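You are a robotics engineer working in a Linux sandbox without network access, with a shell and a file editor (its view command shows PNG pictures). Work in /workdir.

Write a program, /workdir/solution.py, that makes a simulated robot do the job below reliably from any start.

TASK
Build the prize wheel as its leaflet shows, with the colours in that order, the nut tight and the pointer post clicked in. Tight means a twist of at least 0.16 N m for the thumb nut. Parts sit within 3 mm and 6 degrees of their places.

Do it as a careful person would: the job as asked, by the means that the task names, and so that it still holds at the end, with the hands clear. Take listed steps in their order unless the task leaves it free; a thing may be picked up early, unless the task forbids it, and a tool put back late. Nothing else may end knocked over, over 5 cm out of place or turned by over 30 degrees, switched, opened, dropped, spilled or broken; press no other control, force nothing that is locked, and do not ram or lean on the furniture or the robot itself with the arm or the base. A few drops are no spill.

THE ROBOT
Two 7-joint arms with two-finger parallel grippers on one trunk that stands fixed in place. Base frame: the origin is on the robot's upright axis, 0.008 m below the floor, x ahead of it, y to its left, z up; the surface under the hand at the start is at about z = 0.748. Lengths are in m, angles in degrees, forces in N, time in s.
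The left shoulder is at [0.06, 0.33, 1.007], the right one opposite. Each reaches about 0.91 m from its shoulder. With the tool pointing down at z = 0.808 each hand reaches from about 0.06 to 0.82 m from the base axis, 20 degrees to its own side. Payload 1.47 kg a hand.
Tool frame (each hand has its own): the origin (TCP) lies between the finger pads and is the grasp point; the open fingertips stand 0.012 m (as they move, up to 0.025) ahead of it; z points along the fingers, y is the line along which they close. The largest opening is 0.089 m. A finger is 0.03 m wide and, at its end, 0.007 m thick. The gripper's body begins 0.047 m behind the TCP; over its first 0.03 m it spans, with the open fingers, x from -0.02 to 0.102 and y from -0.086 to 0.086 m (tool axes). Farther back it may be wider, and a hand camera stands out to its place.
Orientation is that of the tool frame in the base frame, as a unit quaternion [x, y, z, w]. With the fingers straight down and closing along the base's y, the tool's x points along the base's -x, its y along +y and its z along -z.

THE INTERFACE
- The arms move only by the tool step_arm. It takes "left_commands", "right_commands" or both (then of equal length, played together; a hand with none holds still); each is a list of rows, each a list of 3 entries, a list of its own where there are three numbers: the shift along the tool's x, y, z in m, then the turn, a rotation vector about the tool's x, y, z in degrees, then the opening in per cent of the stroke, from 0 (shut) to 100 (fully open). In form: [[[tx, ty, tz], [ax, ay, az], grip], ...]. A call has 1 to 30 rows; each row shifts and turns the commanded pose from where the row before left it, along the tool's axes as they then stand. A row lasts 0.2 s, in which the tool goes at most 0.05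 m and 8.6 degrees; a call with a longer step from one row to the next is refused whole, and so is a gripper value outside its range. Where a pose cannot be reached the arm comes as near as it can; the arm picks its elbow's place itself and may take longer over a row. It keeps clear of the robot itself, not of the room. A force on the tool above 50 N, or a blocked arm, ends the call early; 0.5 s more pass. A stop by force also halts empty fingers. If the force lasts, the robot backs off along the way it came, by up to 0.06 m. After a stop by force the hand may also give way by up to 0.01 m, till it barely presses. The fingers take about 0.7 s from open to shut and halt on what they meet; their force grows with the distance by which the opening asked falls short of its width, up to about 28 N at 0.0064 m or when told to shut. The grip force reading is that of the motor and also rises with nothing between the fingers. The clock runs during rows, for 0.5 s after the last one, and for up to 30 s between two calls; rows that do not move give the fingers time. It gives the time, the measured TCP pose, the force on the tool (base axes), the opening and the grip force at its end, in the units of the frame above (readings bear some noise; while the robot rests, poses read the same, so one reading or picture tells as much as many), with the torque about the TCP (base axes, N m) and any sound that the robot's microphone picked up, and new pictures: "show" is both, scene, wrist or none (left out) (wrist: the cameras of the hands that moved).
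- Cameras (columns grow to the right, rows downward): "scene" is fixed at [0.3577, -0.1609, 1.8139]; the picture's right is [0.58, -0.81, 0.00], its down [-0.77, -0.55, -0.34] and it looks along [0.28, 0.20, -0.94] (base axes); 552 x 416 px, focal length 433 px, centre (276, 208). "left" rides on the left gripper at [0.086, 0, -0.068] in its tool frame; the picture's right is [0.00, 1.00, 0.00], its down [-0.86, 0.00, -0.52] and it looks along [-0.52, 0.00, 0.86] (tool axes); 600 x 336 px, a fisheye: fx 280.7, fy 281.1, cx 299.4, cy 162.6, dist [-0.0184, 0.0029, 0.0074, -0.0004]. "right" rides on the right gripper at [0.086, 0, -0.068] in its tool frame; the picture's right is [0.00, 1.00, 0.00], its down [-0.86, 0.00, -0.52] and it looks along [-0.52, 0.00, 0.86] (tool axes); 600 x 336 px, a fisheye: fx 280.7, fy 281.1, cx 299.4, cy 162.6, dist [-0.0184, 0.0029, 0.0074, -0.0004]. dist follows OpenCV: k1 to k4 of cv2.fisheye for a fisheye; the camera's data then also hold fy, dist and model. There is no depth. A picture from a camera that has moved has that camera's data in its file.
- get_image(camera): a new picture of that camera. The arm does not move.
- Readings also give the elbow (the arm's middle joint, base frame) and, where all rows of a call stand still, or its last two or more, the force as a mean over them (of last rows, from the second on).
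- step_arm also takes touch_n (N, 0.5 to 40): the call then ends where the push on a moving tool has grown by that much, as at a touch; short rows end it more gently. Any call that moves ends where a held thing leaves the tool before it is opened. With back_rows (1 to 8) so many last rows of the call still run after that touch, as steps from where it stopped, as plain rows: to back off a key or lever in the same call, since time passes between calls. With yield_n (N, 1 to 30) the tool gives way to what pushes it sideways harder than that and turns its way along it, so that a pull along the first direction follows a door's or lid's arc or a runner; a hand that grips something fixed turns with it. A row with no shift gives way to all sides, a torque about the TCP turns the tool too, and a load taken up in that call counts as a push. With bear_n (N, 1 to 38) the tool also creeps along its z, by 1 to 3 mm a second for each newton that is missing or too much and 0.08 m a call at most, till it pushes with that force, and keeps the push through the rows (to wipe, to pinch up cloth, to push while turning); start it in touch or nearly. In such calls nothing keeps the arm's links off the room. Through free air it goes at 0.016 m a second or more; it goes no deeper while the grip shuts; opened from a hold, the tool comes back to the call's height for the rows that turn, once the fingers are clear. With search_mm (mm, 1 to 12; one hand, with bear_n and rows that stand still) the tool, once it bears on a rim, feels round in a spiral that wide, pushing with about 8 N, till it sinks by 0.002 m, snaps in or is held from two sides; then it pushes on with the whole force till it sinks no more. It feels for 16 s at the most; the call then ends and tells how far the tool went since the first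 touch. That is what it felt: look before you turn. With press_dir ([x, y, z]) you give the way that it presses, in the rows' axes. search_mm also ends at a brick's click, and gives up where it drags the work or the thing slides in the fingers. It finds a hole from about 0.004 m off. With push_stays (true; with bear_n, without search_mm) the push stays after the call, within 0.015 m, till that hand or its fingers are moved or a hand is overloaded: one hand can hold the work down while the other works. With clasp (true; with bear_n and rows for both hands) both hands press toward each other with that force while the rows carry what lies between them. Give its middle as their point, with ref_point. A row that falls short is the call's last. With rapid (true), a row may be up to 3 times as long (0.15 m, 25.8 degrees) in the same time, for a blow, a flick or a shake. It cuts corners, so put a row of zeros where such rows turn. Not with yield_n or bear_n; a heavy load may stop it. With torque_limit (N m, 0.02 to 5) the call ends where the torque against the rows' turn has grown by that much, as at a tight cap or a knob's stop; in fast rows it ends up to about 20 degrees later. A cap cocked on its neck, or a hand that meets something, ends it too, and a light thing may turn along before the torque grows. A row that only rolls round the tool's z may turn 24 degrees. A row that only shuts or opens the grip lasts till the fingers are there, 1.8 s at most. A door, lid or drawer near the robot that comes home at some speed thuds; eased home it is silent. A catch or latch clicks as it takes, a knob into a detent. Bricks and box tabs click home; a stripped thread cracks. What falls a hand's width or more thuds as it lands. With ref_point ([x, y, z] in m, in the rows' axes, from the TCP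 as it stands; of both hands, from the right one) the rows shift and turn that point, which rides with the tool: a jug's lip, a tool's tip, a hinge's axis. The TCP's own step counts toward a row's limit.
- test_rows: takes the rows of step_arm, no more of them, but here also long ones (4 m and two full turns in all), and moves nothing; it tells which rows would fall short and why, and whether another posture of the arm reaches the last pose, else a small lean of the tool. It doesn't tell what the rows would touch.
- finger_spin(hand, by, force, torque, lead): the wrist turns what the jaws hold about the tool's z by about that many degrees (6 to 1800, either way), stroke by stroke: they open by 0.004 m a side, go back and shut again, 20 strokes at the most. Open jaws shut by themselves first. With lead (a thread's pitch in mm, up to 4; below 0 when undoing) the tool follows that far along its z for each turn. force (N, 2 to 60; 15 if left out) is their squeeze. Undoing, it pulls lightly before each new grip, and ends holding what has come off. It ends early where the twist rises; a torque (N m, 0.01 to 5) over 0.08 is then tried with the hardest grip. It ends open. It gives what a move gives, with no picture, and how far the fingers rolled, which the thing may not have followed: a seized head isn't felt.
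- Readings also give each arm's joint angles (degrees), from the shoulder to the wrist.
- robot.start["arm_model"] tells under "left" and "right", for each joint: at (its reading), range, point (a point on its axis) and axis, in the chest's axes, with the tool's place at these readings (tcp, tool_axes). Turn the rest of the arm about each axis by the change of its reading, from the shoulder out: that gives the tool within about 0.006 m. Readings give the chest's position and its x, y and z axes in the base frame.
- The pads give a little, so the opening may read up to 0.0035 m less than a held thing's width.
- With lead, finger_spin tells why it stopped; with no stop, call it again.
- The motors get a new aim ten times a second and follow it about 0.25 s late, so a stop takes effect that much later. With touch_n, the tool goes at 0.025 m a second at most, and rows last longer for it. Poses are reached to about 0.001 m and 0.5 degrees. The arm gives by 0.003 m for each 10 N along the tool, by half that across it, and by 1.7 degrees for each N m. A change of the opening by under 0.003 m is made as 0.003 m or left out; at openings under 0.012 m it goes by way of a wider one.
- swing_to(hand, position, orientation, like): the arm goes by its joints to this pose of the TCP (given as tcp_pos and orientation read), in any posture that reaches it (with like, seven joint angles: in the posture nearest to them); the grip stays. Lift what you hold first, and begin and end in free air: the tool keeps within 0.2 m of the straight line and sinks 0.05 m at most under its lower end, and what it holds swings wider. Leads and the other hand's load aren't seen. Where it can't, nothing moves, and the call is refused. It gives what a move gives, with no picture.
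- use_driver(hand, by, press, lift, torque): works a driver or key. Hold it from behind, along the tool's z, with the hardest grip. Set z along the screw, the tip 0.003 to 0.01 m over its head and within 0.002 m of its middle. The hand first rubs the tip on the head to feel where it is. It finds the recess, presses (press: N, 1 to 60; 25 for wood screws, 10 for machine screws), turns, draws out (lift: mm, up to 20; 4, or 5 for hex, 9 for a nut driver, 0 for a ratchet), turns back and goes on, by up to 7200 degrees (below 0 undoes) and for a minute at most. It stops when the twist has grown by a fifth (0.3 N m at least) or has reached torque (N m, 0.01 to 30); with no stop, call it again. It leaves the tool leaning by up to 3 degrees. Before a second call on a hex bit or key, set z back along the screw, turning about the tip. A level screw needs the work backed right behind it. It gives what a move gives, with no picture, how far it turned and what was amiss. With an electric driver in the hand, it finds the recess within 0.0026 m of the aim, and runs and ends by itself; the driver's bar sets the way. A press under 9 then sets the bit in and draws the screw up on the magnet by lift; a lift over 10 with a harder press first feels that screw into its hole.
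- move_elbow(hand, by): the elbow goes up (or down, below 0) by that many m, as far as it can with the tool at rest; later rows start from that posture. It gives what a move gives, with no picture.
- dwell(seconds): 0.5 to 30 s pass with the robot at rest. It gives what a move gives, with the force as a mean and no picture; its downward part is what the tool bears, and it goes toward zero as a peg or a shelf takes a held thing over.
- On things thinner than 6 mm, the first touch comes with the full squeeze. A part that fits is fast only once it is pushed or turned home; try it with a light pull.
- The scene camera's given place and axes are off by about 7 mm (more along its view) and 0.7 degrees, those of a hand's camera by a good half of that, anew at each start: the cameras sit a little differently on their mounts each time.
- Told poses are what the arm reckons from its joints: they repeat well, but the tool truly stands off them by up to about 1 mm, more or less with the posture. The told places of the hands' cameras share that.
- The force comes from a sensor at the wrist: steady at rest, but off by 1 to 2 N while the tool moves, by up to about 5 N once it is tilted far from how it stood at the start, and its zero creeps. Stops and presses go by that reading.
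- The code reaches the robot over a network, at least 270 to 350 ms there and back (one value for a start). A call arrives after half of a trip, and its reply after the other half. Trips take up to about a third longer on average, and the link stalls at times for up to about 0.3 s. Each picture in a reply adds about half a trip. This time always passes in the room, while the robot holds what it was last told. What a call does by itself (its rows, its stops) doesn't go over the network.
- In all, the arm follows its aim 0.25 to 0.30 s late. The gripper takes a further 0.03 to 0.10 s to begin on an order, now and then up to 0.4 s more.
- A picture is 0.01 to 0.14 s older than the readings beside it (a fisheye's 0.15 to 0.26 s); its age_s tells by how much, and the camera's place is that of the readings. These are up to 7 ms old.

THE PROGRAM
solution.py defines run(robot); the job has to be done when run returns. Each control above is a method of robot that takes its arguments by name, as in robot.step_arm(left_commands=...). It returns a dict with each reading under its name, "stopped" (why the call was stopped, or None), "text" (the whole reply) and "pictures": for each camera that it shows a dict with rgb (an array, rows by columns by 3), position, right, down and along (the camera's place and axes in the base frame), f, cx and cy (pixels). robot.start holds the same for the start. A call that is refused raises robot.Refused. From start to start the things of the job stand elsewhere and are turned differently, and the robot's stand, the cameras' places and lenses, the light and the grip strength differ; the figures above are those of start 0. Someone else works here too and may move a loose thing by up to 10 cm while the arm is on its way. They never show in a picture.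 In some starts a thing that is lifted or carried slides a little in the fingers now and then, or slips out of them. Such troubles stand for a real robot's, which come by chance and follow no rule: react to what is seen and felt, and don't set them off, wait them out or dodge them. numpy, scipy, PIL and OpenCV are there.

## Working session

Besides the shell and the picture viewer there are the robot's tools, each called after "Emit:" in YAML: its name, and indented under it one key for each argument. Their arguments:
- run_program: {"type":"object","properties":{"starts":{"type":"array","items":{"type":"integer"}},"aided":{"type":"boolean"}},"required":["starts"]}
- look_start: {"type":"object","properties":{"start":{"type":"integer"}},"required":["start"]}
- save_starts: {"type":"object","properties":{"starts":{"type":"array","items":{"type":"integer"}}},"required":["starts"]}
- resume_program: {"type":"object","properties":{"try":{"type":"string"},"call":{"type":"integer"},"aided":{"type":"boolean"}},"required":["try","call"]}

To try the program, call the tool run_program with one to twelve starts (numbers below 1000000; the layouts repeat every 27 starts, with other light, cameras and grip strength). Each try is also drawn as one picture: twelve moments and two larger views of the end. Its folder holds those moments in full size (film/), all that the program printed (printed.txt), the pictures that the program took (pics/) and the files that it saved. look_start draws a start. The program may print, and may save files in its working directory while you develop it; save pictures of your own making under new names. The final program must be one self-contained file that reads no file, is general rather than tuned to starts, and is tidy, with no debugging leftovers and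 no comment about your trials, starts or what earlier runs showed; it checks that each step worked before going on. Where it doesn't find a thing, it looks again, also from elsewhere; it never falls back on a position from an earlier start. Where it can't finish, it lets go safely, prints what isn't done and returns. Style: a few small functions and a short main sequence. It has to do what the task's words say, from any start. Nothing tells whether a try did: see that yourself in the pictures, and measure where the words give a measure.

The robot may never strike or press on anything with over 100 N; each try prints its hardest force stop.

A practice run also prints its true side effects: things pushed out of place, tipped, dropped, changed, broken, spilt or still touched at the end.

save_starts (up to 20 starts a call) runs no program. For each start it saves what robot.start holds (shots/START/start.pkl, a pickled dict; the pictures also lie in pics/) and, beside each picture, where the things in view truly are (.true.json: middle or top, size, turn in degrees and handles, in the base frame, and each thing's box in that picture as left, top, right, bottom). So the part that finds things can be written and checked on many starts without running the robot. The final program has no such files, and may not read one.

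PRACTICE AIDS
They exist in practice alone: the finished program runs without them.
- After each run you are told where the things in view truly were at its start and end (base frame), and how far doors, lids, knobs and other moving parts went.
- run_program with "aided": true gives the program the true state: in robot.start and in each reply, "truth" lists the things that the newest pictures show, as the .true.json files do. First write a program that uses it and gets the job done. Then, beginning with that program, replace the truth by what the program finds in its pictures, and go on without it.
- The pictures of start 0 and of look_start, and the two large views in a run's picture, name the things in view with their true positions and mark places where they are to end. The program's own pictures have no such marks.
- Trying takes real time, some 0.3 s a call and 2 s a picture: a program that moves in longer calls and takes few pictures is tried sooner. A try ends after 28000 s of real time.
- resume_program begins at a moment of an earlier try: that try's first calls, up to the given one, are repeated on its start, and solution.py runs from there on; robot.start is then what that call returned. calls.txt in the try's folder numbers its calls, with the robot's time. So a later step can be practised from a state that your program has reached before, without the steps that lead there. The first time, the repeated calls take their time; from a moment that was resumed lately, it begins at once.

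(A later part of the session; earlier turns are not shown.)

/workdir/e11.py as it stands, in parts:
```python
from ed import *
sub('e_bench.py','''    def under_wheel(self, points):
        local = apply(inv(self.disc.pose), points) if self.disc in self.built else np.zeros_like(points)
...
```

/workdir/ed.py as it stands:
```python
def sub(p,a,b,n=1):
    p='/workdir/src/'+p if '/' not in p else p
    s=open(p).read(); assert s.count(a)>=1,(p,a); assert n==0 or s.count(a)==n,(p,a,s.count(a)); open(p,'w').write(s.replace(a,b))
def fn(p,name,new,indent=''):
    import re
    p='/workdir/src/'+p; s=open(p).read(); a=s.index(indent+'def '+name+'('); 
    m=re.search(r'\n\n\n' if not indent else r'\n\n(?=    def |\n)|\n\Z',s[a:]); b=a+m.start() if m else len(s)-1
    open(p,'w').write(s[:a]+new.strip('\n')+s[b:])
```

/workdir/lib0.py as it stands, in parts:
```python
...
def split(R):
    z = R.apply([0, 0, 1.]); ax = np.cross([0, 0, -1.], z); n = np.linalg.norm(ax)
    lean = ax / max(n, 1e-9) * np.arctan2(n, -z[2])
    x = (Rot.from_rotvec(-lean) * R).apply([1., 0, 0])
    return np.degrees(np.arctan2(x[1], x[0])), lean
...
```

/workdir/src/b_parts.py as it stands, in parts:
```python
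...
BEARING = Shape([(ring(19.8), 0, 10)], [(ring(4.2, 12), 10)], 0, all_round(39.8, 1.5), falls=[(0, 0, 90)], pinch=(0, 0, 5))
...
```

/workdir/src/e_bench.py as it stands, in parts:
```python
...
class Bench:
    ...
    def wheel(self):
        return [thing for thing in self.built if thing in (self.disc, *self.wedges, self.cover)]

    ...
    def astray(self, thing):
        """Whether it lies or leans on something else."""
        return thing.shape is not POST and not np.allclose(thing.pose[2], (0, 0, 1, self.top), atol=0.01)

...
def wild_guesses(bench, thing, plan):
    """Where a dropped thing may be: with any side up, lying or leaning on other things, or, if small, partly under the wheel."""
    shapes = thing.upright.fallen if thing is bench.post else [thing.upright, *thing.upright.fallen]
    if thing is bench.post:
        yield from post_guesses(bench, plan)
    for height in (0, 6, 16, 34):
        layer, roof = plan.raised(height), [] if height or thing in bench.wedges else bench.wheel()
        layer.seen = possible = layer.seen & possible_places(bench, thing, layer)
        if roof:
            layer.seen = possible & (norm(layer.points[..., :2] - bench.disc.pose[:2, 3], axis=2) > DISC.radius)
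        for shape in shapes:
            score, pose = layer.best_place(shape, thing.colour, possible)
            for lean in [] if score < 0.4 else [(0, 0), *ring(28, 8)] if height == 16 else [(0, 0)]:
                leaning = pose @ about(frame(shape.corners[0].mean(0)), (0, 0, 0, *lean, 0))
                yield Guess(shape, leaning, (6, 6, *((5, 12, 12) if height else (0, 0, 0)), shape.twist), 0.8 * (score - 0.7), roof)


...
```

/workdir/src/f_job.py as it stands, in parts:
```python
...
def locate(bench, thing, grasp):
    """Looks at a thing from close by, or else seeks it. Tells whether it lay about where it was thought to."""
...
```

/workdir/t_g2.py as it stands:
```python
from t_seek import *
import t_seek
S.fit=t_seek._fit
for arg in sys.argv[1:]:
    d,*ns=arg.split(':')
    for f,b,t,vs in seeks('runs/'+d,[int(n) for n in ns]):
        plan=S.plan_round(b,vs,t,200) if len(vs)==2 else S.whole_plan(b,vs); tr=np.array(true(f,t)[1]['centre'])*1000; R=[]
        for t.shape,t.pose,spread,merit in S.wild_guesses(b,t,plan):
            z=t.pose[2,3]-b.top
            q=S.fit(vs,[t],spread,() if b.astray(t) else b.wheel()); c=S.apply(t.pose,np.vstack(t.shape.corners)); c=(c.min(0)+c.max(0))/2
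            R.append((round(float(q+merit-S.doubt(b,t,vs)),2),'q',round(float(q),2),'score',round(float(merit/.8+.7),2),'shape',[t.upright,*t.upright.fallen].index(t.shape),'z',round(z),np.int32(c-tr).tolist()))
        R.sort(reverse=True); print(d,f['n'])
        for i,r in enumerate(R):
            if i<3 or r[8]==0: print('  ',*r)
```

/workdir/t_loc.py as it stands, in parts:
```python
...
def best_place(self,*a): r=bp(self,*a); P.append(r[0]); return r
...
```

Emit:
run_program:
  starts: [5402,5406,5412,5416,5419,5424]
  aided: true

```text
start 5402: the program ran to its end; ended at 1498 s after 635 calls; force stops 0; side effects: none; picture: runs/067_start5402/film.png
truly, at the start (base frame, m): spindle foot middle [0.662, -0.101, 0.771], turned -92.0 degrees; thrust bearing middle [0.771, 0.002, 0.741], turned 87.0 degrees; ribbed disc middle [0.515, -0.326, 0.75], turned 104.0 degrees; red prize wedge middle [0.674, 0.18, 0.749], turned -77.0 degrees; yellow prize wedge middle [0.459, -0.083, 0.749], turned -73.0 degrees; blue prize wedge middle [0.519, 0.082, 0.749], turned -105.0 degrees; green prize wedge middle [0.694, 0.342, 0.749], turned 166.0 degrees; red prize wedge middle [0.64, 0.078, 0.749], turned -97.0 degrees; yellow prize wedge middle [0.399, 0.209, 0.749], turned -145.0 degrees; blue prize wedge middle [0.891, 0.237, 0.749], turned -18.0 degrees; green prize wedge middle [0.563, 0.184, 0.749], turned -9.0 degrees; hub cover middle [0.786, 0.067, 0.745], turned 89.0 degrees; red pointer middle [0.748, -0.393, 0.744], turned 74.0 degrees; thumb nut middle [0.607, 0.296, 0.744], turned 160.0 degrees; pointer post middle [0.762, -0.215, 0.775], turned -92.0 degrees; blue plug middle [0.406, 0.497, 0.742], turned 178.0 degrees
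truly, at the end (base frame, m): spindle foot middle [0.662, -0.101, 0.771], turned -92.0 degrees; ribbed disc middle [0.632, -0.099, 0.776], turned 135.0 degrees; red prize wedge middle [0.571, -0.098, 0.78], turned 89.0 degrees; yellow prize wedge middle [0.675, -0.057, 0.78], turned -45.0 degrees; blue prize wedge middle [0.632, -0.038, 0.78], turned 0.0 degrees; green prize wedge middle [0.675, -0.142, 0.78], turned -136.0 degrees; red prize wedge middle [0.693, -0.099, 0.78], turned -91.0 degrees; yellow prize wedge middle [0.589, -0.141, 0.78], turned 135.0 degrees; blue prize wedge middle [0.631, -0.16, 0.78], turned 180.0 degrees; green prize wedge middle [0.589, -0.056, 0.78], turned 45.0 degrees; hub cover middle [0.632, -0.099, 0.784], turned 56.0 degrees; red pointer middle [0.738, -0.104, 0.808], turned -93.0 degrees; thumb nut middle [0.631, -0.099, 0.802], turned -59.0 degrees; pointer post middle [0.758, -0.105, 0.779], turned -92.0 degrees; blue plug middle [0.406, 0.497, 0.742], turned 178.0 degrees; yellow plug middle [0.453, 0.564, 0.743], turned 178.0 degrees
86 Mishap: the fingers missed the bearing
635 calls 635 cpu 131

start 5406: the program ran to its end; ended at 2496 s after 1120 calls; force stops 0; side effects: none; picture: runs/067_start5406/film.png
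truly, at the start (base frame, m): spindle foot middle [0.672, -0.053, 0.778], turned -84.0 degrees; thrust bearing middle [0.77, 0.231, 0.748], turned -84.0 degrees; ribbed disc middle [0.594, -0.31, 0.757], turned 164.0 degrees; red prize wedge middle [0.663, 0.177, 0.756], turned 96.0 degrees; yellow prize wedge middle [0.81, 0.359, 0.756], turned 24.0 degrees; blue prize wedge middle [0.41, 0.262, 0.756], turned -56.0 degrees; green prize wedge middle [0.648, 0.391, 0.756], turned 47.0 degrees; red prize wedge middle [0.671, 0.091, 0.756], turned -77.0 degrees; yellow prize wedge middle [0.533, 0.317, 0.756], turned -13.0 degrees; blue prize wedge middle [0.659, 0.272, 0.756], turned -98.0 degrees; green prize wedge middle [0.461, -0.002, 0.756], turned -140.0 degrees; hub cover middle [0.756, 0.14, 0.752], turned 98.0 degrees; red pointer middle [0.818, -0.287, 0.751], turned -157.0 degrees; thumb nut middle [0.552, 0.062, 0.751], turned 51.0 degrees; pointer post middle [0.786, -0.152, 0.782], turned -84.0 degrees; red plug middle [0.421, 0.516, 0.75], turned -174.0 degrees
truly, at the end (base frame, m): 
477 Mishap: the cover could not be taken
480 SKIP cover
581 Mishap: the hand met something above the nut
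603 Mishap: the hand met something above the nut
638 Mishap: the hand met something above the nut
659 Mishap: the hand met something above the nut
692 Mishap: the hand met something above the nut
697 SKIP nut
734 Mishap: the hand met something above the post
806 Mishap: the hand met something above the post
826 Mishap: the hand met something above the post
902 Mishap: the left arm refused: it found no way there; nothing moved
916 SKIP post
990 Mishap: the pointer does not go on
1020 Mishap: the pointer does not go on
1027 Mishap: the pointer does not go on
1057 Mishap: the pointer does not go on
1064 Mishap: the pointer does not go on
1094 Mishap: the pointer does not go on
1094 SKIP pointer
1120 calls 1120 cpu 408

start 5412: the program ran to its end; ended at 1284 s after 551 calls; force stops 0; side effects: none; picture: runs/067_start5412/film.png
truly, at the start (base frame, m): spindle foot middle [0.649, 0.085, 0.778], turned -87.0 degrees; thrust bearing middle [0.753, 0.227, 0.748], turned 2.0 degrees; ribbed disc middle [0.518, -0.143, 0.756], turned 13.0 degrees; red prize wedge middle [0.643, 0.368, 0.755], turned 63.0 degrees; yellow prize wedge middle [0.499, 0.346, 0.755], turned -66.0 degrees; blue prize wedge middle [0.506, 0.226, 0.755], turned 83.0 degrees; green prize wedge middle [0.636, 0.49, 0.755], turned 101.0 degrees; red prize wedge middle [0.638, 0.231, 0.755], turned -100.0 degrees; yellow prize wedge middle [0.531, 0.47, 0.755], turned 93.0 degrees; blue prize wedge middle [0.34, 0.458, 0.755], turned -142.0 degrees; green prize wedge middle [0.467, 0.123, 0.755], turned 96.0 degrees; hub cover middle [0.905, 0.406, 0.752], turned 48.0 degrees; red pointer middle [0.88, -0.207, 0.751], turned -13.0 degrees; thumb nut middle [0.754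, 0.37, 0.751], turned 125.0 degrees; pointer post middle [0.759, -0.02, 0.781], turned -87.0 degrees; red plug middle [0.428, 0.666, 0.749], turned -177.0 degrees
truly, at the end (base frame, m): spindle foot middle [0.649, 0.085, 0.778], turned -87.0 degrees; ribbed disc middle [0.619, 0.084, 0.782], turned 3.0 degrees; red prize wedge middle [0.558, 0.081, 0.786], turned 93.0 degrees; yellow prize wedge middle [0.659, 0.129, 0.786], turned -42.0 degrees; blue prize wedge middle [0.616, 0.145, 0.786], turned 3.0 degrees; green prize wedge middle [0.664, 0.043, 0.786], turned -132.0 degrees; red prize wedge middle [0.679, 0.087, 0.786], turned -87.0 degrees; yellow prize wedge middle [0.578, 0.038, 0.786], turned 138.0 degrees; blue prize wedge middle [0.622, 0.023, 0.786], turned -177.0 degrees; green prize wedge middle [0.574, 0.124, 0.786], turned 48.0 degrees; hub cover middle [0.619, 0.084, 0.791], turned 44.0 degrees; red pointer middle [0.725, 0.089, 0.815], turned -88.0 degrees; thumb nut middle [0.618, 0.084, 0.809], turned -125.0 degrees; pointer post middle [0.745, 0.089, 0.785], turned -87.0 degrees; blue plug middle [0.34, 0.658, 0.749], turned -177.0 degrees; red plug middle [0.428, 0.666, 0.749], turned -177.0 degrees
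551 calls 551 cpu 126

start 5416: the program ran to its end; ended at 2665 s after 1258 calls; force stops 0; side effects: none; picture: runs/067_start5416/film.png
truly, at the start (base frame, m): spindle foot middle [0.682, 0.06, 0.771], turned -88.0 degrees; thrust bearing middle [0.784, 0.169, 0.741], turned 91.0 degrees; ribbed disc middle [0.545, -0.173, 0.749], turned 170.0 degrees; red prize wedge middle [0.687, 0.29, 0.748], turned 92.0 degrees; yellow prize wedge middle [0.541, 0.361, 0.748], turned -97.0 degrees; blue prize wedge middle [0.485, 0.094, 0.748], turned 58.0 degrees; green prize wedge middle [0.65, 0.504, 0.748], turned 54.0 degrees; red prize wedge middle [0.693, 0.203, 0.748], turned -84.0 degrees; yellow prize wedge middle [0.543, 0.463, 0.748], turned -176.0 degrees; blue prize wedge middle [0.728, 0.378, 0.748], turned -81.0 degrees; green prize wedge middle [0.569, 0.24, 0.748], turned 93.0 degrees; hub cover middle [0.779, 0.256, 0.745], turned 103.0 degrees; red pointer middle [0.884, -0.193, 0.744], turned -158.0 degrees; thumb nut middle [0.491, 0.187, 0.744], turned -55.0 degrees; pointer post middle [0.791, -0.046, 0.774], turned -88.0 degrees; lane divider middle [0.673, -0.352, 0.768], turned -88.0 degrees
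truly, at the end (base frame, m): spindle foot middle [0.682, 0.06, 0.771], turned -88.0 degrees; ribbed disc middle [0.651, 0.059, 0.775], turned 180.0 degrees; red prize wedge middle [0.589, 0.059, 0.779], turned 90.0 degrees; yellow prize wedge middle [0.694, 0.101, 0.779], turned -45.0 degrees; blue prize wedge middle [0.651, 0.119, 0.779], turned 0.0 degrees; green prize wedge middle [0.694, 0.016, 0.779], turned -135.0 degrees; red prize wedge middle [0.712, 0.058, 0.779], turned -91.0 degrees; yellow prize wedge middle [0.607, 0.016, 0.779], turned 135.0 degrees; blue prize wedge middle [0.65, -0.002, 0.779], turned 180.0 degrees; green prize wedge middle [0.608, 0.102, 0.779], turned 45.0 degrees; hub cover middle [0.651, 0.059, 0.784], turned 28.0 degrees; red pointer middle [0.526, -0.159, 0.744], turned -119.0 degrees; thumb nut middle [0.613, 0.092, 0.782], turned -46.0 degrees; pointer post middle [0.618, -0.196, 0.742], turned -118.0 degrees; blue plug middle [0.377, 0.635, 0.742], turned -178.0 degrees; red plug middle [0.464, 0.643, 0.742], turned -178.0 degrees
412 Mishap: the hand met something above the cover
554 Mishap: the nut is nowhere to be seen
639 Mishap: the nut is nowhere to be seen
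724 Mishap: the nut is nowhere to be seen
809 Mishap: the nut is nowhere to be seen
894 Mishap: the nut is nowhere to be seen
979 Mishap: the nut is nowhere to be seen
979 SKIP nut
1024 Mishap: the foot is not where it was
1030 Mishap: the foot is not where it was
1036 Mishap: the foot is not where it was
1042 Mishap: the foot is not where it was
1048 Mishap: the foot is not where it was
1054 Mishap: the foot is not where it was
1054 SKIP post
1075 Mishap: the fingers missed the pointer
1149 Mishap: the pointer does not go on
1156 Mishap: the pointer does not go on
1195 Mishap: the pointer does not go on
1202 Mishap: the pointer does not go on
1241 Mishap: the pointer does not go on
1241 SKIP pointer
1255 Not done: the wedges do not lie as in the leaflet. Still loose: post, pointer, nut.
1258 calls 1258 cpu 432

start 5419: the program ran to its end; ended at 3687 s after 1494 calls; force stops 0; side effects: none; picture: runs/067_start5419/film.png
truly, at the start (base frame, m): spindle foot middle [0.65, -0.128, 0.772], turned -90.0 degrees; thrust bearing middle [0.414, -0.063, 0.742], turned -42.0 degrees; ribbed disc middle [0.477, -0.36, 0.751], turned -74.0 degrees; red prize wedge middle [0.687, 0.095, 0.75], turned 86.0 degrees; yellow prize wedge middle [0.558, 0.188, 0.75], turned -86.0 degrees; blue prize wedge middle [0.441, 0.025, 0.75], turned 176.0 degrees; green prize wedge middle [0.803, 0.296, 0.75], turned -89.0 degrees; red prize wedge middle [0.564, 0.01, 0.75], turned -90.0 degrees; yellow prize wedge middle [0.548, 0.294, 0.75], turned 176.0 degrees; blue prize wedge middle [0.69, 0.203, 0.75], turned -111.0 degrees; green prize wedge middle [0.55, 0.102, 0.75], turned 90.0 degrees; hub cover middle [0.703, 0.004, 0.746], turned -169.0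 degrees; red pointer middle [0.74, -0.396, 0.745], turned 19.0 degrees; thumb nut middle [0.833, 0.103, 0.745], turned -68.0 degrees; pointer post middle [0.755, -0.238, 0.776], turned -90.0 degrees; prize wheel leaflet middle [0.887, -0.146, 0.87], turned -88.0 degrees
truly, at the end (base frame, m): spindle foot middle [0.65, -0.128, 0.772], turned -90.0 degrees; ribbed disc middle [0.619, -0.128, 0.777], turned -45.0 degrees; red prize wedge middle [0.559, -0.128, 0.781], turned 90.0 degrees; yellow prize wedge middle [0.662, -0.085, 0.781], turned -45.0 degrees; blue prize wedge middle [0.619, -0.067, 0.781], turned 0.0 degrees; green prize wedge middle [0.662, -0.171, 0.781], turned -135.0 degrees; red prize wedge middle [0.679, -0.128, 0.781], turned -90.0 degrees; yellow prize wedge middle [0.577, -0.171, 0.781], turned 135.0 degrees; blue prize wedge middle [0.62, -0.189, 0.781], turned -180.0 degrees; green prize wedge middle [0.576, -0.085, 0.781], turned 46.0 degrees; hub cover middle [0.619, -0.128, 0.785], turned 6.0 degrees; red pointer middle [0.483, 0.031, 0.745], turned 59.0 degrees; thumb nut middle [0.688, -0.034, 0.745], turned 60.0 degrees; pointer post middle [0.747, -0.128, 0.78], turned 90.0 degrees; blue plug middle [0.368, 0.458, 0.743], turned -180.0 degrees; yellow plug middle [0.412, 0.526, 0.744], turned -180.0 degrees
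390 # 390 ['heard: thud']
485 Mishap: the nut is nowhere to be seen
653 Mishap: the nut is nowhere to be seen
748 Mishap: the fingers missed the nut
840 Mishap: the nut is nowhere to be seen
924 Mishap: the nut is nowhere to be seen
1010 SKIP nut
1059 Mishap: the hand met something above the post
1080 Mishap: the hand met something above the post
1237 Mishap: the hand met something above the pointer
1360 Mishap: the hand met something above the pointer
1382 Mishap: the hand met something above the pointer
1462 Mishap: the hand met something above the pointer
1486 SKIP pointer
1494 calls 1494 cpu 1034

start 5424: the program ran to its end; ended at 1569 s after 745 calls; force stops 0; side effects: none; picture: runs/067_start5424/film.png
truly, at the start (base frame, m): spindle foot middle [0.644, -0.112, 0.779], turned -93.0 degrees; thrust bearing middle [0.63, 0.02, 0.749], turned 80.0 degrees; ribbed disc middle [0.592, -0.327, 0.758], turned -100.0 degrees; red prize wedge middle [0.667, 0.105, 0.757], turned 78.0 degrees; yellow prize wedge middle [0.825, 0.23, 0.757], turned -166.0 degrees; blue prize wedge middle [0.455, -0.073, 0.757], turned 81.0 degrees; green prize wedge middle [0.639, 0.293, 0.757], turned 102.0 degrees; red prize wedge middle [0.506, 0.037, 0.757], turned -105.0 degrees; yellow prize wedge middle [0.444, 0.204, 0.757], turned -82.0 degrees; blue prize wedge middle [0.675, 0.197, 0.757], turned -93.0 degrees; green prize wedge middle [0.57, 0.155, 0.757], turned -5.0 degrees; hub cover middle [0.738, 0.01, 0.753], turned 7.0 degrees; red pointer middle [0.895, -0.359, 0.752], turned -5.0 degrees; thumb nut middle [0.413, 0.074, 0.752], turned -29.0 degrees; pointer post middle [0.743, -0.228, 0.783], turned -93.0 degrees; blue plug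 middle [0.393, 0.488, 0.75], turned 177.0 degrees
truly, at the end (base frame, m): spindle foot middle [0.644, -0.112, 0.779], turned -93.0 degrees; thrust bearing middle [0.6, 0.011, 0.763], turned 130.0 degrees; ribbed disc middle [0.614, -0.111, 0.774], turned -94.0 degrees; red prize wedge middle [0.667, 0.105, 0.757], turned 78.0 degrees; yellow prize wedge middle [0.825, 0.23, 0.757], turned -166.0 degrees; blue prize wedge middle [0.674, -0.12, 0.787], turned -93.0 degrees; green prize wedge middle [0.639, 0.293, 0.757], turned 102.0 degrees; red prize wedge middle [0.615, -0.179, 0.783], turned 176.0 degrees; yellow prize wedge middle [0.663, -0.158, 0.783], turned -139.0 degrees; blue prize wedge middle [0.675, 0.197, 0.757], turned -93.0 degrees; green prize wedge middle [0.622, -0.347, 0.757], turned -19.0 degrees; hub cover middle [0.733, -0.005, 0.753], turned 6.0 degrees; red pointer middle [0.778, -0.3, 0.752], turned 100.0 degrees; thumb nut middle [0.556, -0.065, 0.779], turned 24.0 degrees; pointer post middle [0.735, -0.081, 0.764], turned 133.0 degrees; blue plug middle [0.393, 0.488, 0.75], turned 177.0 degrees
here it was
564 Mishap: the wheel is not where it was
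564 SKIP yellow wedge
586 Mishap: the wheel is not where it was
588 Mishap: the wheel is not where it was
589 Mishap: the wheel is not where it was
590 Mishap: the wheel is not where it was
591 Mishap: the wheel is not where it was
592 Mishap: the wheel is not where it was
593 Mishap: the wheel is not where it was
593 SKIP blue wedge
605 Mishap: the disc is not where it was
608 Mishap: the disc is not where it was
621 Mishap: the wheel is not where it was
622 Mishap: the wheel is not where it was
623 Mishap: the wheel is not where it was
624 Mishap: the wheel is not where it was
625 Mishap: the wheel is not where it was
625 SKIP green wedge
652 Mishap: the wheel is not where it was
653 Mishap: the wheel is not where it was
654 Mishap: the wheel is not where it was
655 Mishap: the wheel is not where it was
656 Mishap: the wheel is not where it was
657 Mishap: the wheel is not where it was
657 SKIP cover
676 Mishap: the wheel is not where it was
677 Mishap: the wheel is not where it was
678 Mishap: the wheel is not where it was
679 Mishap: the wheel is not where it was
680 Mishap: the wheel is not where it was
681 Mishap: the wheel is not where it was
681 SKIP nut
682 Mishap: the wheel is not where it was
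683 Mishap: the wheel is not where it was
684 Mishap: the wheel is not where it was
685 Mishap: the wheel is not where it was
686 Mishap: the wheel is not where it was
687 Mishap: the wheel is not where it was
706 Mishap: the wheel is not where it was
707 Mishap: the wheel is not where it was
708 Mishap: the wheel is not where it was
709 Mishap: the wheel is not where it was
710 Mishap: the wheel is not where it was
711 Mishap: the wheel is not where it was
711 SKIP post
731 Mishap: the wheel is not where it was
732 Mishap: the wheel is not where it was
733 Mishap: the wheel is not where it was
734 Mishap: the wheel is not where it was
735 Mishap: the wheel is not where it was
736 Mishap: the wheel is not where it was
736 SKIP pointer
737 Mishap: the wheel is not where it was
738 Mishap: the wheel is not where it was
739 Mishap: the wheel is not where it was
740 Mishap: the wheel is not where it was
741 Mishap: the wheel is not where it was
742 Mishap: the wheel is not where it was
742 Not done: the wedges do not lie as in the leaflet. Still loose: red wedge, yellow wedge, green wedge, blue wedge, red wedge, yellow wedge, green wedge, blue wedge, cover, post, pointer, bearing, nut.
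745 calls 745 cpu 239
```

```bash
cd /workdir; cat > ev.sh <<'E'
#!/bin/bash
# ev.sh run from to
awk '/^   #/{n=$2} /^DROP|TROUBLE|SKIP|FIND|^< relay|^< locate.*False|^> (drag|lead|true_up|set_down|assemble)/{print n, $0}' runs/$1/log.txt | sed -n "/> assemble $2/,/> assemble ${3:-ZZZ}/p" | tr -s ' ' | cut -c1-${W:-150}
E
chmod +x ev.sh; ./ev.sh 067_start5424 bearing disc | head -30; cat > sk.py <<'E'
import sys,cv2,numpy as np,glob
ims=[]
for a in sys.argv[1:]:
    d,*ns=a.split(':')
    for n in ns:
        im=cv2.imread(f'/workdir/runs/{d}/'+(n if '_' in n else f'seek_{int(n):03d}')+'.jpg'); im=im[::-1,::-1] if n.startswith('drop') else im
        s=min(600/im.shape[1],300/im.shape[0]); im=cv2.resize(im,None,fx=s,fy=s,interpolation=cv2.INTER_AREA); o=np.zeros((300,600,3),np.uint8); o[:im.shape[0],:im.shape[1]]=im; ims.append(o)
ims+=[ims[0]*0]*(len(ims)%2); cv2.imwrite('/workdir/v/a.png',np.vstack([np.hstack(ims[i:i+2]) for i in range(0,len(ims),2)]))
E
n=$(./ev.sh 067_start5424 bearing disc | grep FIND | head -2 | cut -d' ' -f1 | paste -sd:); python t_seek.py 067_start5424:$n
```

```text
78 > assemble bearing foot
89 DROP bearing 3 4 h 80 err [ 21.3 -55.3 87.9] 0.0 tilt 90
91 ! TROUBLE bring foot the bearing slipped out
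100 FIND bearing False shape 0 [621.3 -45.1 79.8] -2 lean 0 err [ 21.3 -55.1 87.6] 0.0 tilt 90 [(0.68, 1, 19), (0.66, 1, 19), (0.65, 1, 19), (0.51, 1,
119 FIND bearing True shape 1 [ 960.3 -298.8 0. ] 83 lean 0 err [ 360.3 -308.8 7.8] -135.9 tilt 90 [(0.51, 1, 6), (0.47, 1, 0), (0.42, 1, 19), (0.42, 
123 FIND bearing True shape 1 [ 755.9 -247.3 5.2] 178 lean 4 err [ 155.9 -257.3 13. ] -41.1 tilt 90 [(0.68, 1, 6), (0.42, 1, 19), (0.41, 1, 19), (0.41
123 < relay_grasp bearing foot 104.7 ('right', 156, 20) cpu 2.1
130 ! TROUBLE take_hold bearing the fingers missed the bearing
141 FIND bearing False shape 1 [ 761.1 -245.9 4.8] 178 lean 4 err [ 161.1 -255.9 12.7] -41.1 tilt 90 [(0.49, 1, 19), (0.48, 1, 19), (0.47, 1, 19), (0.
160 FIND bearing True shape 1 [ 960.3 -298.9 0. ] 83 lean 0 err [ 360.3 -308.9 7.8] -136.2 tilt 90 [(0.53, 1, 6), (0.49, 1, 0), (0.42, 1, 19), (0.42, 
164 FIND bearing True shape 1 [ 756.5 -237.1 12.9] 177 lean 4 err [ 156.5 -247.1 20.8] -41.8 tilt 90 [(0.69, 1, 6), (0.55, 1, 16), (0.54, 1, 19), (0.5
164 < relay_grasp bearing foot 57.4 ('right', 180, 20) cpu 1.9
170 ! TROUBLE take_hold bearing the fingers missed the bearing
180 FIND bearing False shape 1 [ 759.4 -238.8 12.7] 177 lean 4 err [ 159.4 -248.8 20.5] -41.8 tilt 90 [(0.44, 1, 6), (0.42, 1, 19), (0.41, 1, 19), (0.
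199 FIND bearing True shape 1 [ 961.2 -298.8 0. ] 83 lean 0 err [ 361.2 -308.8 7.8] -136.1 tilt 90 [(0.53, 1, 6), (0.48, 1, 19), (0.47, 1, 0), (0.44, 
203 FIND bearing True shape 1 [ 756. -246. -0.6] 178 lean 5 err [ 156. -256. 7.2] -41.2 tilt 90 [(0.66, 1, 6), (0.52, 1, 19), (0.5, 1, 19), (0.49, 1, 
203 < relay_grasp bearing foot 118.1 ('right', 162, 20) cpu 2.0
210 ! TROUBLE take_hold bearing the fingers missed the bearing
221 FIND bearing False shape 1 [ 760.1 -246.3 -0.7] 178 lean 5 err [ 160.1 -256.3 7.1] -41.2 tilt 90 [(0.47, 1, 34), (0.47, 1, 19), (0.46, 1, 19), (0.
240 FIND bearing True shape 1 [ 960. -299. 0.] 83 lean 0 err [ 360. -309. 7.8] -136.0 tilt 90 [(0.52, 1, 6), (0.47, 1, 19), (0.46, 1, 0), (0.42, 1, 19
244 FIND bearing True shape 1 [ 756.7 -235.3 6.3] 177 lean 3 err [ 156.7 -245.3 14.1] -41.7 tilt 90 [(0.66, 1, 6), (0.41, 1, 19), (0.38, 1, 19), (0.37
244 < relay_grasp bearing foot 112.5 ('right', 180, 20) cpu 2.2
250 ! TROUBLE take_hold bearing the fingers missed the bearing
260 FIND bearing True shape 1 [ 901.8 -321.7 14.1] 65 lean 30 err [ 301.8 -331.7 21.9] -154.5 tilt 90 [(0.91, 1, 19), (0.7, 1, 19), (0.7, 1, 19), (0.6
260 < relay_grasp bearing foot inf None cpu 1.7
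260 > drag_clear bearing
260 ! TROUBLE fetch bearing foot the bearing is out of reach
267 FIND bearing False shape 1 [ 901.8 -321.7 14.1] 65 lean 30 err [ 301.8 -331.7 21.9] -154.5 tilt 90 [(0.43, 1, 19), (0.43, 1, 16), (0.4, 1, 6), (0.
286 FIND bearing True shape 1 [ 971.5 -300.2 0. ] 83 lean 0 err [ 371.5 -310.2 7.8] -136.0 tilt 90 [(0.52, 1, 19), (0.51, 1, 6), (0.49, 1, 0), (0.47, 
290 FIND bearing True shape 1 [ 755.9 -245.1 2. ] 177 lean 5 err [ 155.9 -255.1 9.8] -41.5 tilt 90 [(0.66, 1, 6), (0.46, 1, 16), (0.43, 1, 19), (0.42,
067_start5424 100 bearing 1 z 16 lean 124 yaw -4 ('true', 90, 219.0, [202, -93, 13]) [(0.68, 1, 19), (0.66, 1, 19), (0.65, 1, 19)] 2
067_start5424 119 bearing 1 z 0 lean 90 yaw 83 ('true', 90, 219.0, [360, -308, 1]) [(0.51, 1, 6), (0.47, 1, 0), (0.42, 1, 19)] 9
```

View /workdir/v/a.png

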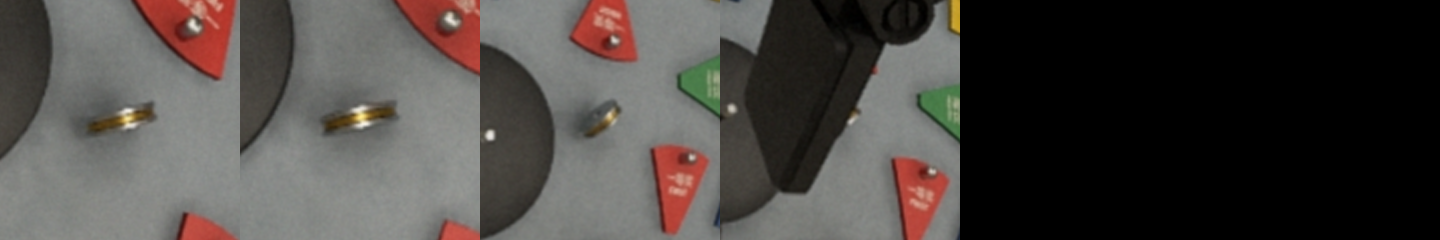

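```bash
cd /workdir && cat > e13.py <<'E'
from ed import *
sub('e_bench.py','''            score, pose = layer.best_place(shape, thing.colour, possible)''','''            score, pose = layer.best_place(shape, 'brass' if shape in BEARING.fallen else thing.colour, possible)''')
sub('/workdir/t_g2.py','spread,merit in','spread,merit,hid in')
sub('/workdir/t_g2.py','() if b.astray(t) else b.wheel()','hid')
E
python e13.py; python t_g2.py 067_start5424:100:119:123:260
```

```text
067_start5424 100
   0.39 q 0.51 score 0.62 shape 1 z 0 [-1, 2, 1]
   0.33 q 0.47 score 0.71 shape 1 z 6 [-130, 158, 8]
   0.33 q 0.41 score 0.79 shape 1 z 19 [122, -248, 15]
067_start5424 119
   0.33 q 0.43 score 0.76 shape 1 z 19 [125, -247, 16]
   0.3 q 0.4 score 0.76 shape 1 z 19 [125, -255, 15]
   0.3 q 0.4 score 0.76 shape 1 z 19 [125, -255, 14]
   0.12 q 0.22 score 0.63 shape 1 z 0 [433, 361, 1]
   -0.03 q 0.17 score 0.45 shape 0 z 0 [87, 373, -13]
067_start5424 123
   0.47 q 0.62 score 0.7 shape 1 z 19 [157, -258, 13]
   0.47 q 0.62 score 0.7 shape 1 z 16 [157, -255, 13]
   0.45 q 0.6 score 0.7 shape 1 z 19 [157, -256, 12]
   0.2 q 0.2 score 0.76 shape 1 z 0 [306, -490, 1]
067_start5424 260
   0.35 q 0.47 score 0.74 shape 1 z 19 [157, -253, 10]
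   0.35 q 0.47 score 0.74 shape 1 z 16 [157, -253, 12]
   0.34 q 0.46 score 0.74 shape 1 z 19 [156, -252, 13]
   0.15 q 0.35 score 0.51 shape 1 z 0 [316, -338, 1]
```

```bash
cd /workdir && ./ev.sh 067_start5406 cover nut | head -14; echo; ./ev.sh 067_start5406 nut post | head -9; echo; ./ev.sh 067_start5416 nut post | head -6; echo; ./ev.sh 067_start5419 nut post | head -6; echo; ./ev.sh 067_start5419 pointer | head -16
```

```text
366 > assemble cover disc
382 DROP cover 3 5 h 80 err [-64.6 14.9 80.1] 0.0 tilt 180
384 ! TROUBLE bring disc the cover slipped out
403 FIND cover True shape 3 [761.4 26.9 0. ] 0 lean 0 err [-0.6 -0.1 -0.1] -0.0 tilt 180 [(0.87, 1, 20), (0.86, 2, 20), (0.84, 2, 20), (0.84, 1, 20)]
403 < relay_grasp cover disc 15.4 ('left', 0, 20) cpu 2.7
409 > set_down left
424 FIND cover True shape 3 [490.3 -1.4 0. ] 0 lean 0 err [-0.7 -0.4 -0.1] 0.0 tilt 180 [(0.71, 0, 16), (0.7, 0, 17), (0.69, 0, 6), (0.68, 0, 0)]
424 < relay_grasp cover disc 52.6 ('right', 15, 60) cpu 2.9
431 > set_down right
445 FIND cover True shape 2 [ 438.7 -431. 15.1] 96 lean 26 err [-170.3 -211. 25. ] -144.4 tilt 90 [(0.97, 2, 20), (0.97, 2, 20), (0.97, 1, 20), (0.97,
445 < relay_grasp cover disc 44.9 ('right', 180, -30) cpu 2.2
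452 FIND cover True shape 0 [ 617.3 -205.5 0. ] 0 lean 0 err [ 8.3 14.5 9.9] 0.0 tilt 90 [(0.54, 0, 6), (0.51, 2, 16), (0.51, 0, 17), (0.5, 2, 20)]
452 < locate cover False
455 < locate cover False

480 > assemble nut disc
490 DROP nut 2 3 h 58 err [ 1.9 60.7 57.4] 0.0 tilt 180
492 ! TROUBLE bring disc the nut slipped out
506 FIND nut True shape 2 [547.6 0.8 0. ] 0 lean 0 err [-1.4 -0.2 -0.1] -0.0 tilt 180 [(0.78, 2, 0), (0.7, 0, 0), (0.63, 1, 18), (0.62, 1, 18)]
506 < relay_grasp nut disc 65.2 ('left', -30, 0) cpu 2.5
512 FIND nut False shape 2 [547.6 0.8 0. ] 0 lean 0 err [-1.4 -0.2 -0.1] -0.0 tilt 180 [(0.64, 1, 6), (0.63, 1, 18), (0.63, 1, 18), (0.63, 1, 18)]
528 FIND nut True shape 2 [547.5 0.3 0. ] 0 lean 0 err [-1.5 -0.7 -0.1] -0.0 tilt 180 [(0.77, 2, 0), (0.77, 1, 18), (0.75, 1, 18), (0.71, 1, 18)]
536 FIND nut False shape 2 [547.5 0.3 0. ] 0 lean 0 err [-1.5 -0.7 -0.1] -0.0 tilt 180 [(0.62, 1, 18), (0.6, 1, 18), (0.6, 1, 6), (0.58, 1, 18)]
552 FIND nut False shape 2 [547.5 0.3 0. ] 0 lean 0 err [-1.5 -0.7 -0.1] -0.0 tilt 180 [(0.58, 2, 17), (0.51, 2, 17), (0.48, 2, 17), (0.47, 2, 17)]

466 > assemble nut disc
478 DROP nut 2 5 h 117 err [ 38.9 -31.7 78.8] 0.0 tilt 0
480 ! TROUBLE bring disc the nut slipped out
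487 FIND nut False shape 0 [652. 58. 117.5] 2 lean 0 err [ 39. -32. 79.3] 0.0 tilt 0 [(0.62, 1, 18), (0.59, 1, 18), (0.53, 1, 18), (0.37, 1, 16)]
503 FIND nut True shape 1 [ 256.7 -146.7 12.1] -179 lean 34 err [-356.3 -236.7 -26.1] 132.9 tilt 0 [(0.55, 1, 18), (0.53, 1, 18), (0.5, 1, 18), (0.49,
508 FIND nut False shape 1 [ 256.7 -146.7 12.1] -179 lean 34 err [-356.3 -236.7 -26.1] 132.9 tilt 0 [(0.52, 1, 18), (0.45, 1, 18), (0.43, 1, 18), (0.4

380 > assemble nut disc
380 < relay_grasp nut disc 56.1 ('left', -45, 50) cpu 1.5
388 > set_down left
393 DROP nut 4 5 h 82 err [ 33.3 102. 82.5] -0.0 tilt 180
395 ! TROUBLE set_down left the nut slipped out
415 FIND nut False shape 0 [722. 67.8 82.1] 0 lean 0 err [ 34. 101.8 82.7] -0.0 tilt 180 [(0.59, 1, 18), (0.57, 1, 18), (0.57, 1, 6), (0.54, 1, 18)]

1136 > assemble pointer foot
1149 DROP pointer 4 6 h 111 err [ 48.2 30.9 111.6] -174.0 tilt 179
1151 ! TROUBLE bring foot the pointer slipped out
1158 FIND pointer False shape 0 [ 746.3 -129.6 111.5] 180 lean 0 err [ 48.5 30.2 112.1] -174.1 tilt 179 [(0.33, 0, 17), (0.32, 0, 17), (0.32, 0, 16), 
1177 FIND pointer True shape 0 [ 737.1 -163.6 0. ] 87 lean 0 err [39.3 -3.7 0.6] 93.4 tilt 179 [(0.31, 0, 17), (0.29, 4, 17), (0.29, 4, 17), (0.29, 0,
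1181 FIND pointer False shape 0 [ 737.1 -163.6 0. ] 87 lean 0 err [39.3 -3.7 0.6] 93.4 tilt 179 [(0.33, 0, 17), (0.31, 0, 17), (0.3, 4, 17), (0.3, 0, 
1201 FIND pointer True shape 0 [ 737.7 -164.4 0. ] 87 lean 0 err [39.9 -4.5 0.6] 93.1 tilt 179 [(0.32, 0, 17), (0.31, 4, 6), (0.3, 4, 17), (0.3, 0, 17
1206 FIND pointer False shape 0 [ 737.7 -164.4 0. ] 87 lean 0 err [39.9 -4.5 0.6] 93.1 tilt 179 [(0.33, 0, 17), (0.32, 0, 17), (0.3, 0, 16), (0.29, 4,
1223 FIND pointer True shape 0 [ 737.1 -162.7 0. ] 75 lean 0 err [39.3 -2.9 0.6] 80.9 tilt 179 [(0.31, 4, 17), (0.29, 4, 17), (0.29, 4, 17), (0.29, 4,
1227 FIND pointer True shape 3 [ 744. -163.8 0. ] -4 lean 0 err [46.2 -3.9 0.6] 1.6 tilt 179 [(0.34, 0, 17), (0.31, 0, 17), (0.31, 0, 6), (0.3, 4, 17)
1227 < relay_grasp pointer foot 91.8 ('right', 0, 20) cpu 1.8
1232 > drag_clear pointer
1237 ! TROUBLE take_hold pointer the hand met something above the pointer
1247 FIND pointer False shape 3 [ 741.8 -164.7 0. ] -4 lean 0 err [42.1 -3.5 0.6] 0.6 tilt 179 [(0.41, 4, 6), (0.4, 0, 6), (0.33, 0, 17), (0.33, 0, 17
1266 FIND pointer True shape 4 [ 739.9 -164.5 0. ] -5 lean 0 err [40.1 -3.2 0.6] -0.0 tilt 179 [(0.41, 4, 0), (0.36, 0, 0), (0.34, 4, 6), (0.31, 0, 6)
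1270 FIND pointer False shape 4 [ 739.9 -164.5 0. ] -5 lean 0 err [40.1 -3.2 0.6] -0.0 tilt 179 [(0.34, 0, 17), (0.33, 0, 17), (0.32, 0, 6), (0.31, 4,
```

```bash
cd /workdir && python t_seek.py 067_start5406:445:506:512 067_start5416:487 067_start5419:415:1158 | cut -c1-120; python t_g2.py 067_start5406:445:512 067_start5416:487 067_start5419:415:1158
```

```text
067_start5406 445 cover 2 z 15 lean 115 yaw 96 ('true', 90, 240.0, [-170, -199, 12]) [(0.97, 2, 20), (0.97, 2, 20), (0.9
067_start5406 506 nut 2 z 0 lean 180 yaw 0 ('true', 180, 22.0, [-1, 0, 0]) [(0.78, 2, 0), (0.7, 0, 0), (0.66, 1, 18)] 2
067_start5406 512 nut 1 z 8 lean 94 yaw 146 ('true', 180, 22.0, [1, 2, 14]) [(0.64, 1, 6), (0.63, 1, 18), (0.63, 1, 18)]
067_start5416 487 nut 1 z 13 lean 62 yaw -177 ('true', 0, 48.0, [208, 170, -22]) [(0.62, 1, 18), (0.59, 1, 18), (0.53, 1
067_start5419 415 nut 1 z 9 lean 76 yaw 76 ('true', 180, 150.0, [-48, 11, 13]) [(0.59, 1, 18), (0.57, 1, 18), (0.57, 1, 
067_start5419 1158 pointer 0 z 0 lean 0 yaw 84 ('true', 179, 174.0, [18, 16, 0]) [(0.34, 3, 16), (0.33, 0, 17), (0.32, 0
067_start5406 445
   0.66 q 0.97 score 0.75 shape 2 z 20 [-167, -199, 12]
   0.66 q 0.97 score 0.75 shape 2 z 20 [-170, -199, 12]
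   0.65 q 0.97 score 0.74 shape 1 z 20 [-168, -199, 13]
   0.36 q 0.34 score 0.78 shape 1 z 0 [-174, -212, 0]
   0.29 q 0.27 score 0.78 shape 2 z 0 [-174, -217, 0]
   0.09 q 0.2 score 0.56 shape 0 z 0 [0, 5, -16]
   -0.31 q 0.15 score 0.56 shape 3 z 0 [1, 9, -16]
067_start5406 512
   0.31 q 0.64 score 0.48 shape 1 z 6 [1, 2, 14]
   0.25 q 0.63 score 0.41 shape 1 z 18 [4, 10, 19]
   0.25 q 0.63 score 0.41 shape 1 z 18 [3, 3, 26]
   0.2 q 0.42 score 0.5 shape 1 z 0 [0, -2, 6]
   0.09 q 0.31 score 0.49 shape 2 z 0 [50, -216, 0]
   0.09 q 0.26 score 0.49 shape 0 z 0 [51, -211, 0]
067_start5416 487
   0.19 q 0.62 score 0.41 shape 1 z 18 [208, 170, -22]
   0.1 q 0.59 score 0.41 shape 1 z 18 [207, 169, -19]
   0.07 q 0.53 score 0.41 shape 1 z 18 [208, 166, -20]
067_start5419 415
   0.34 q 0.59 score 0.58 shape 1 z 18 [-48, 11, 13]
   0.34 q 0.51 score 0.48 shape 0 z 0 [0, 1, 0]
   0.33 q 0.57 score 0.58 shape 1 z 6 [8, -21, 12]
   0.27 q 0.49 score 0.48 shape 2 z 0 [0, 0, 0]
   0.09 q 0.23 score 0.59 shape 1 z 0 [-53, 13, 6]
067_start5419 1158
   0.26 q 0.34 score 0.78 shape 3 z 16 [18, 1, 38]
   0.26 q 0.27 score 0.7 shape 0 z 0 [18, 16, 0]
   0.24 q 0.26 score 0.74 shape 3 z 0 [18, -5, 23]
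   0.22 q 0.27 score 0.7 shape 4 z 0 [19, 16, 0]
   0.05 q 0.13 score 0.66 shape 1 z 0 [22, 16, 3]
   -0.01 q 0.11 score 0.61 shape 2 z 0 [29, 14, 3]
```

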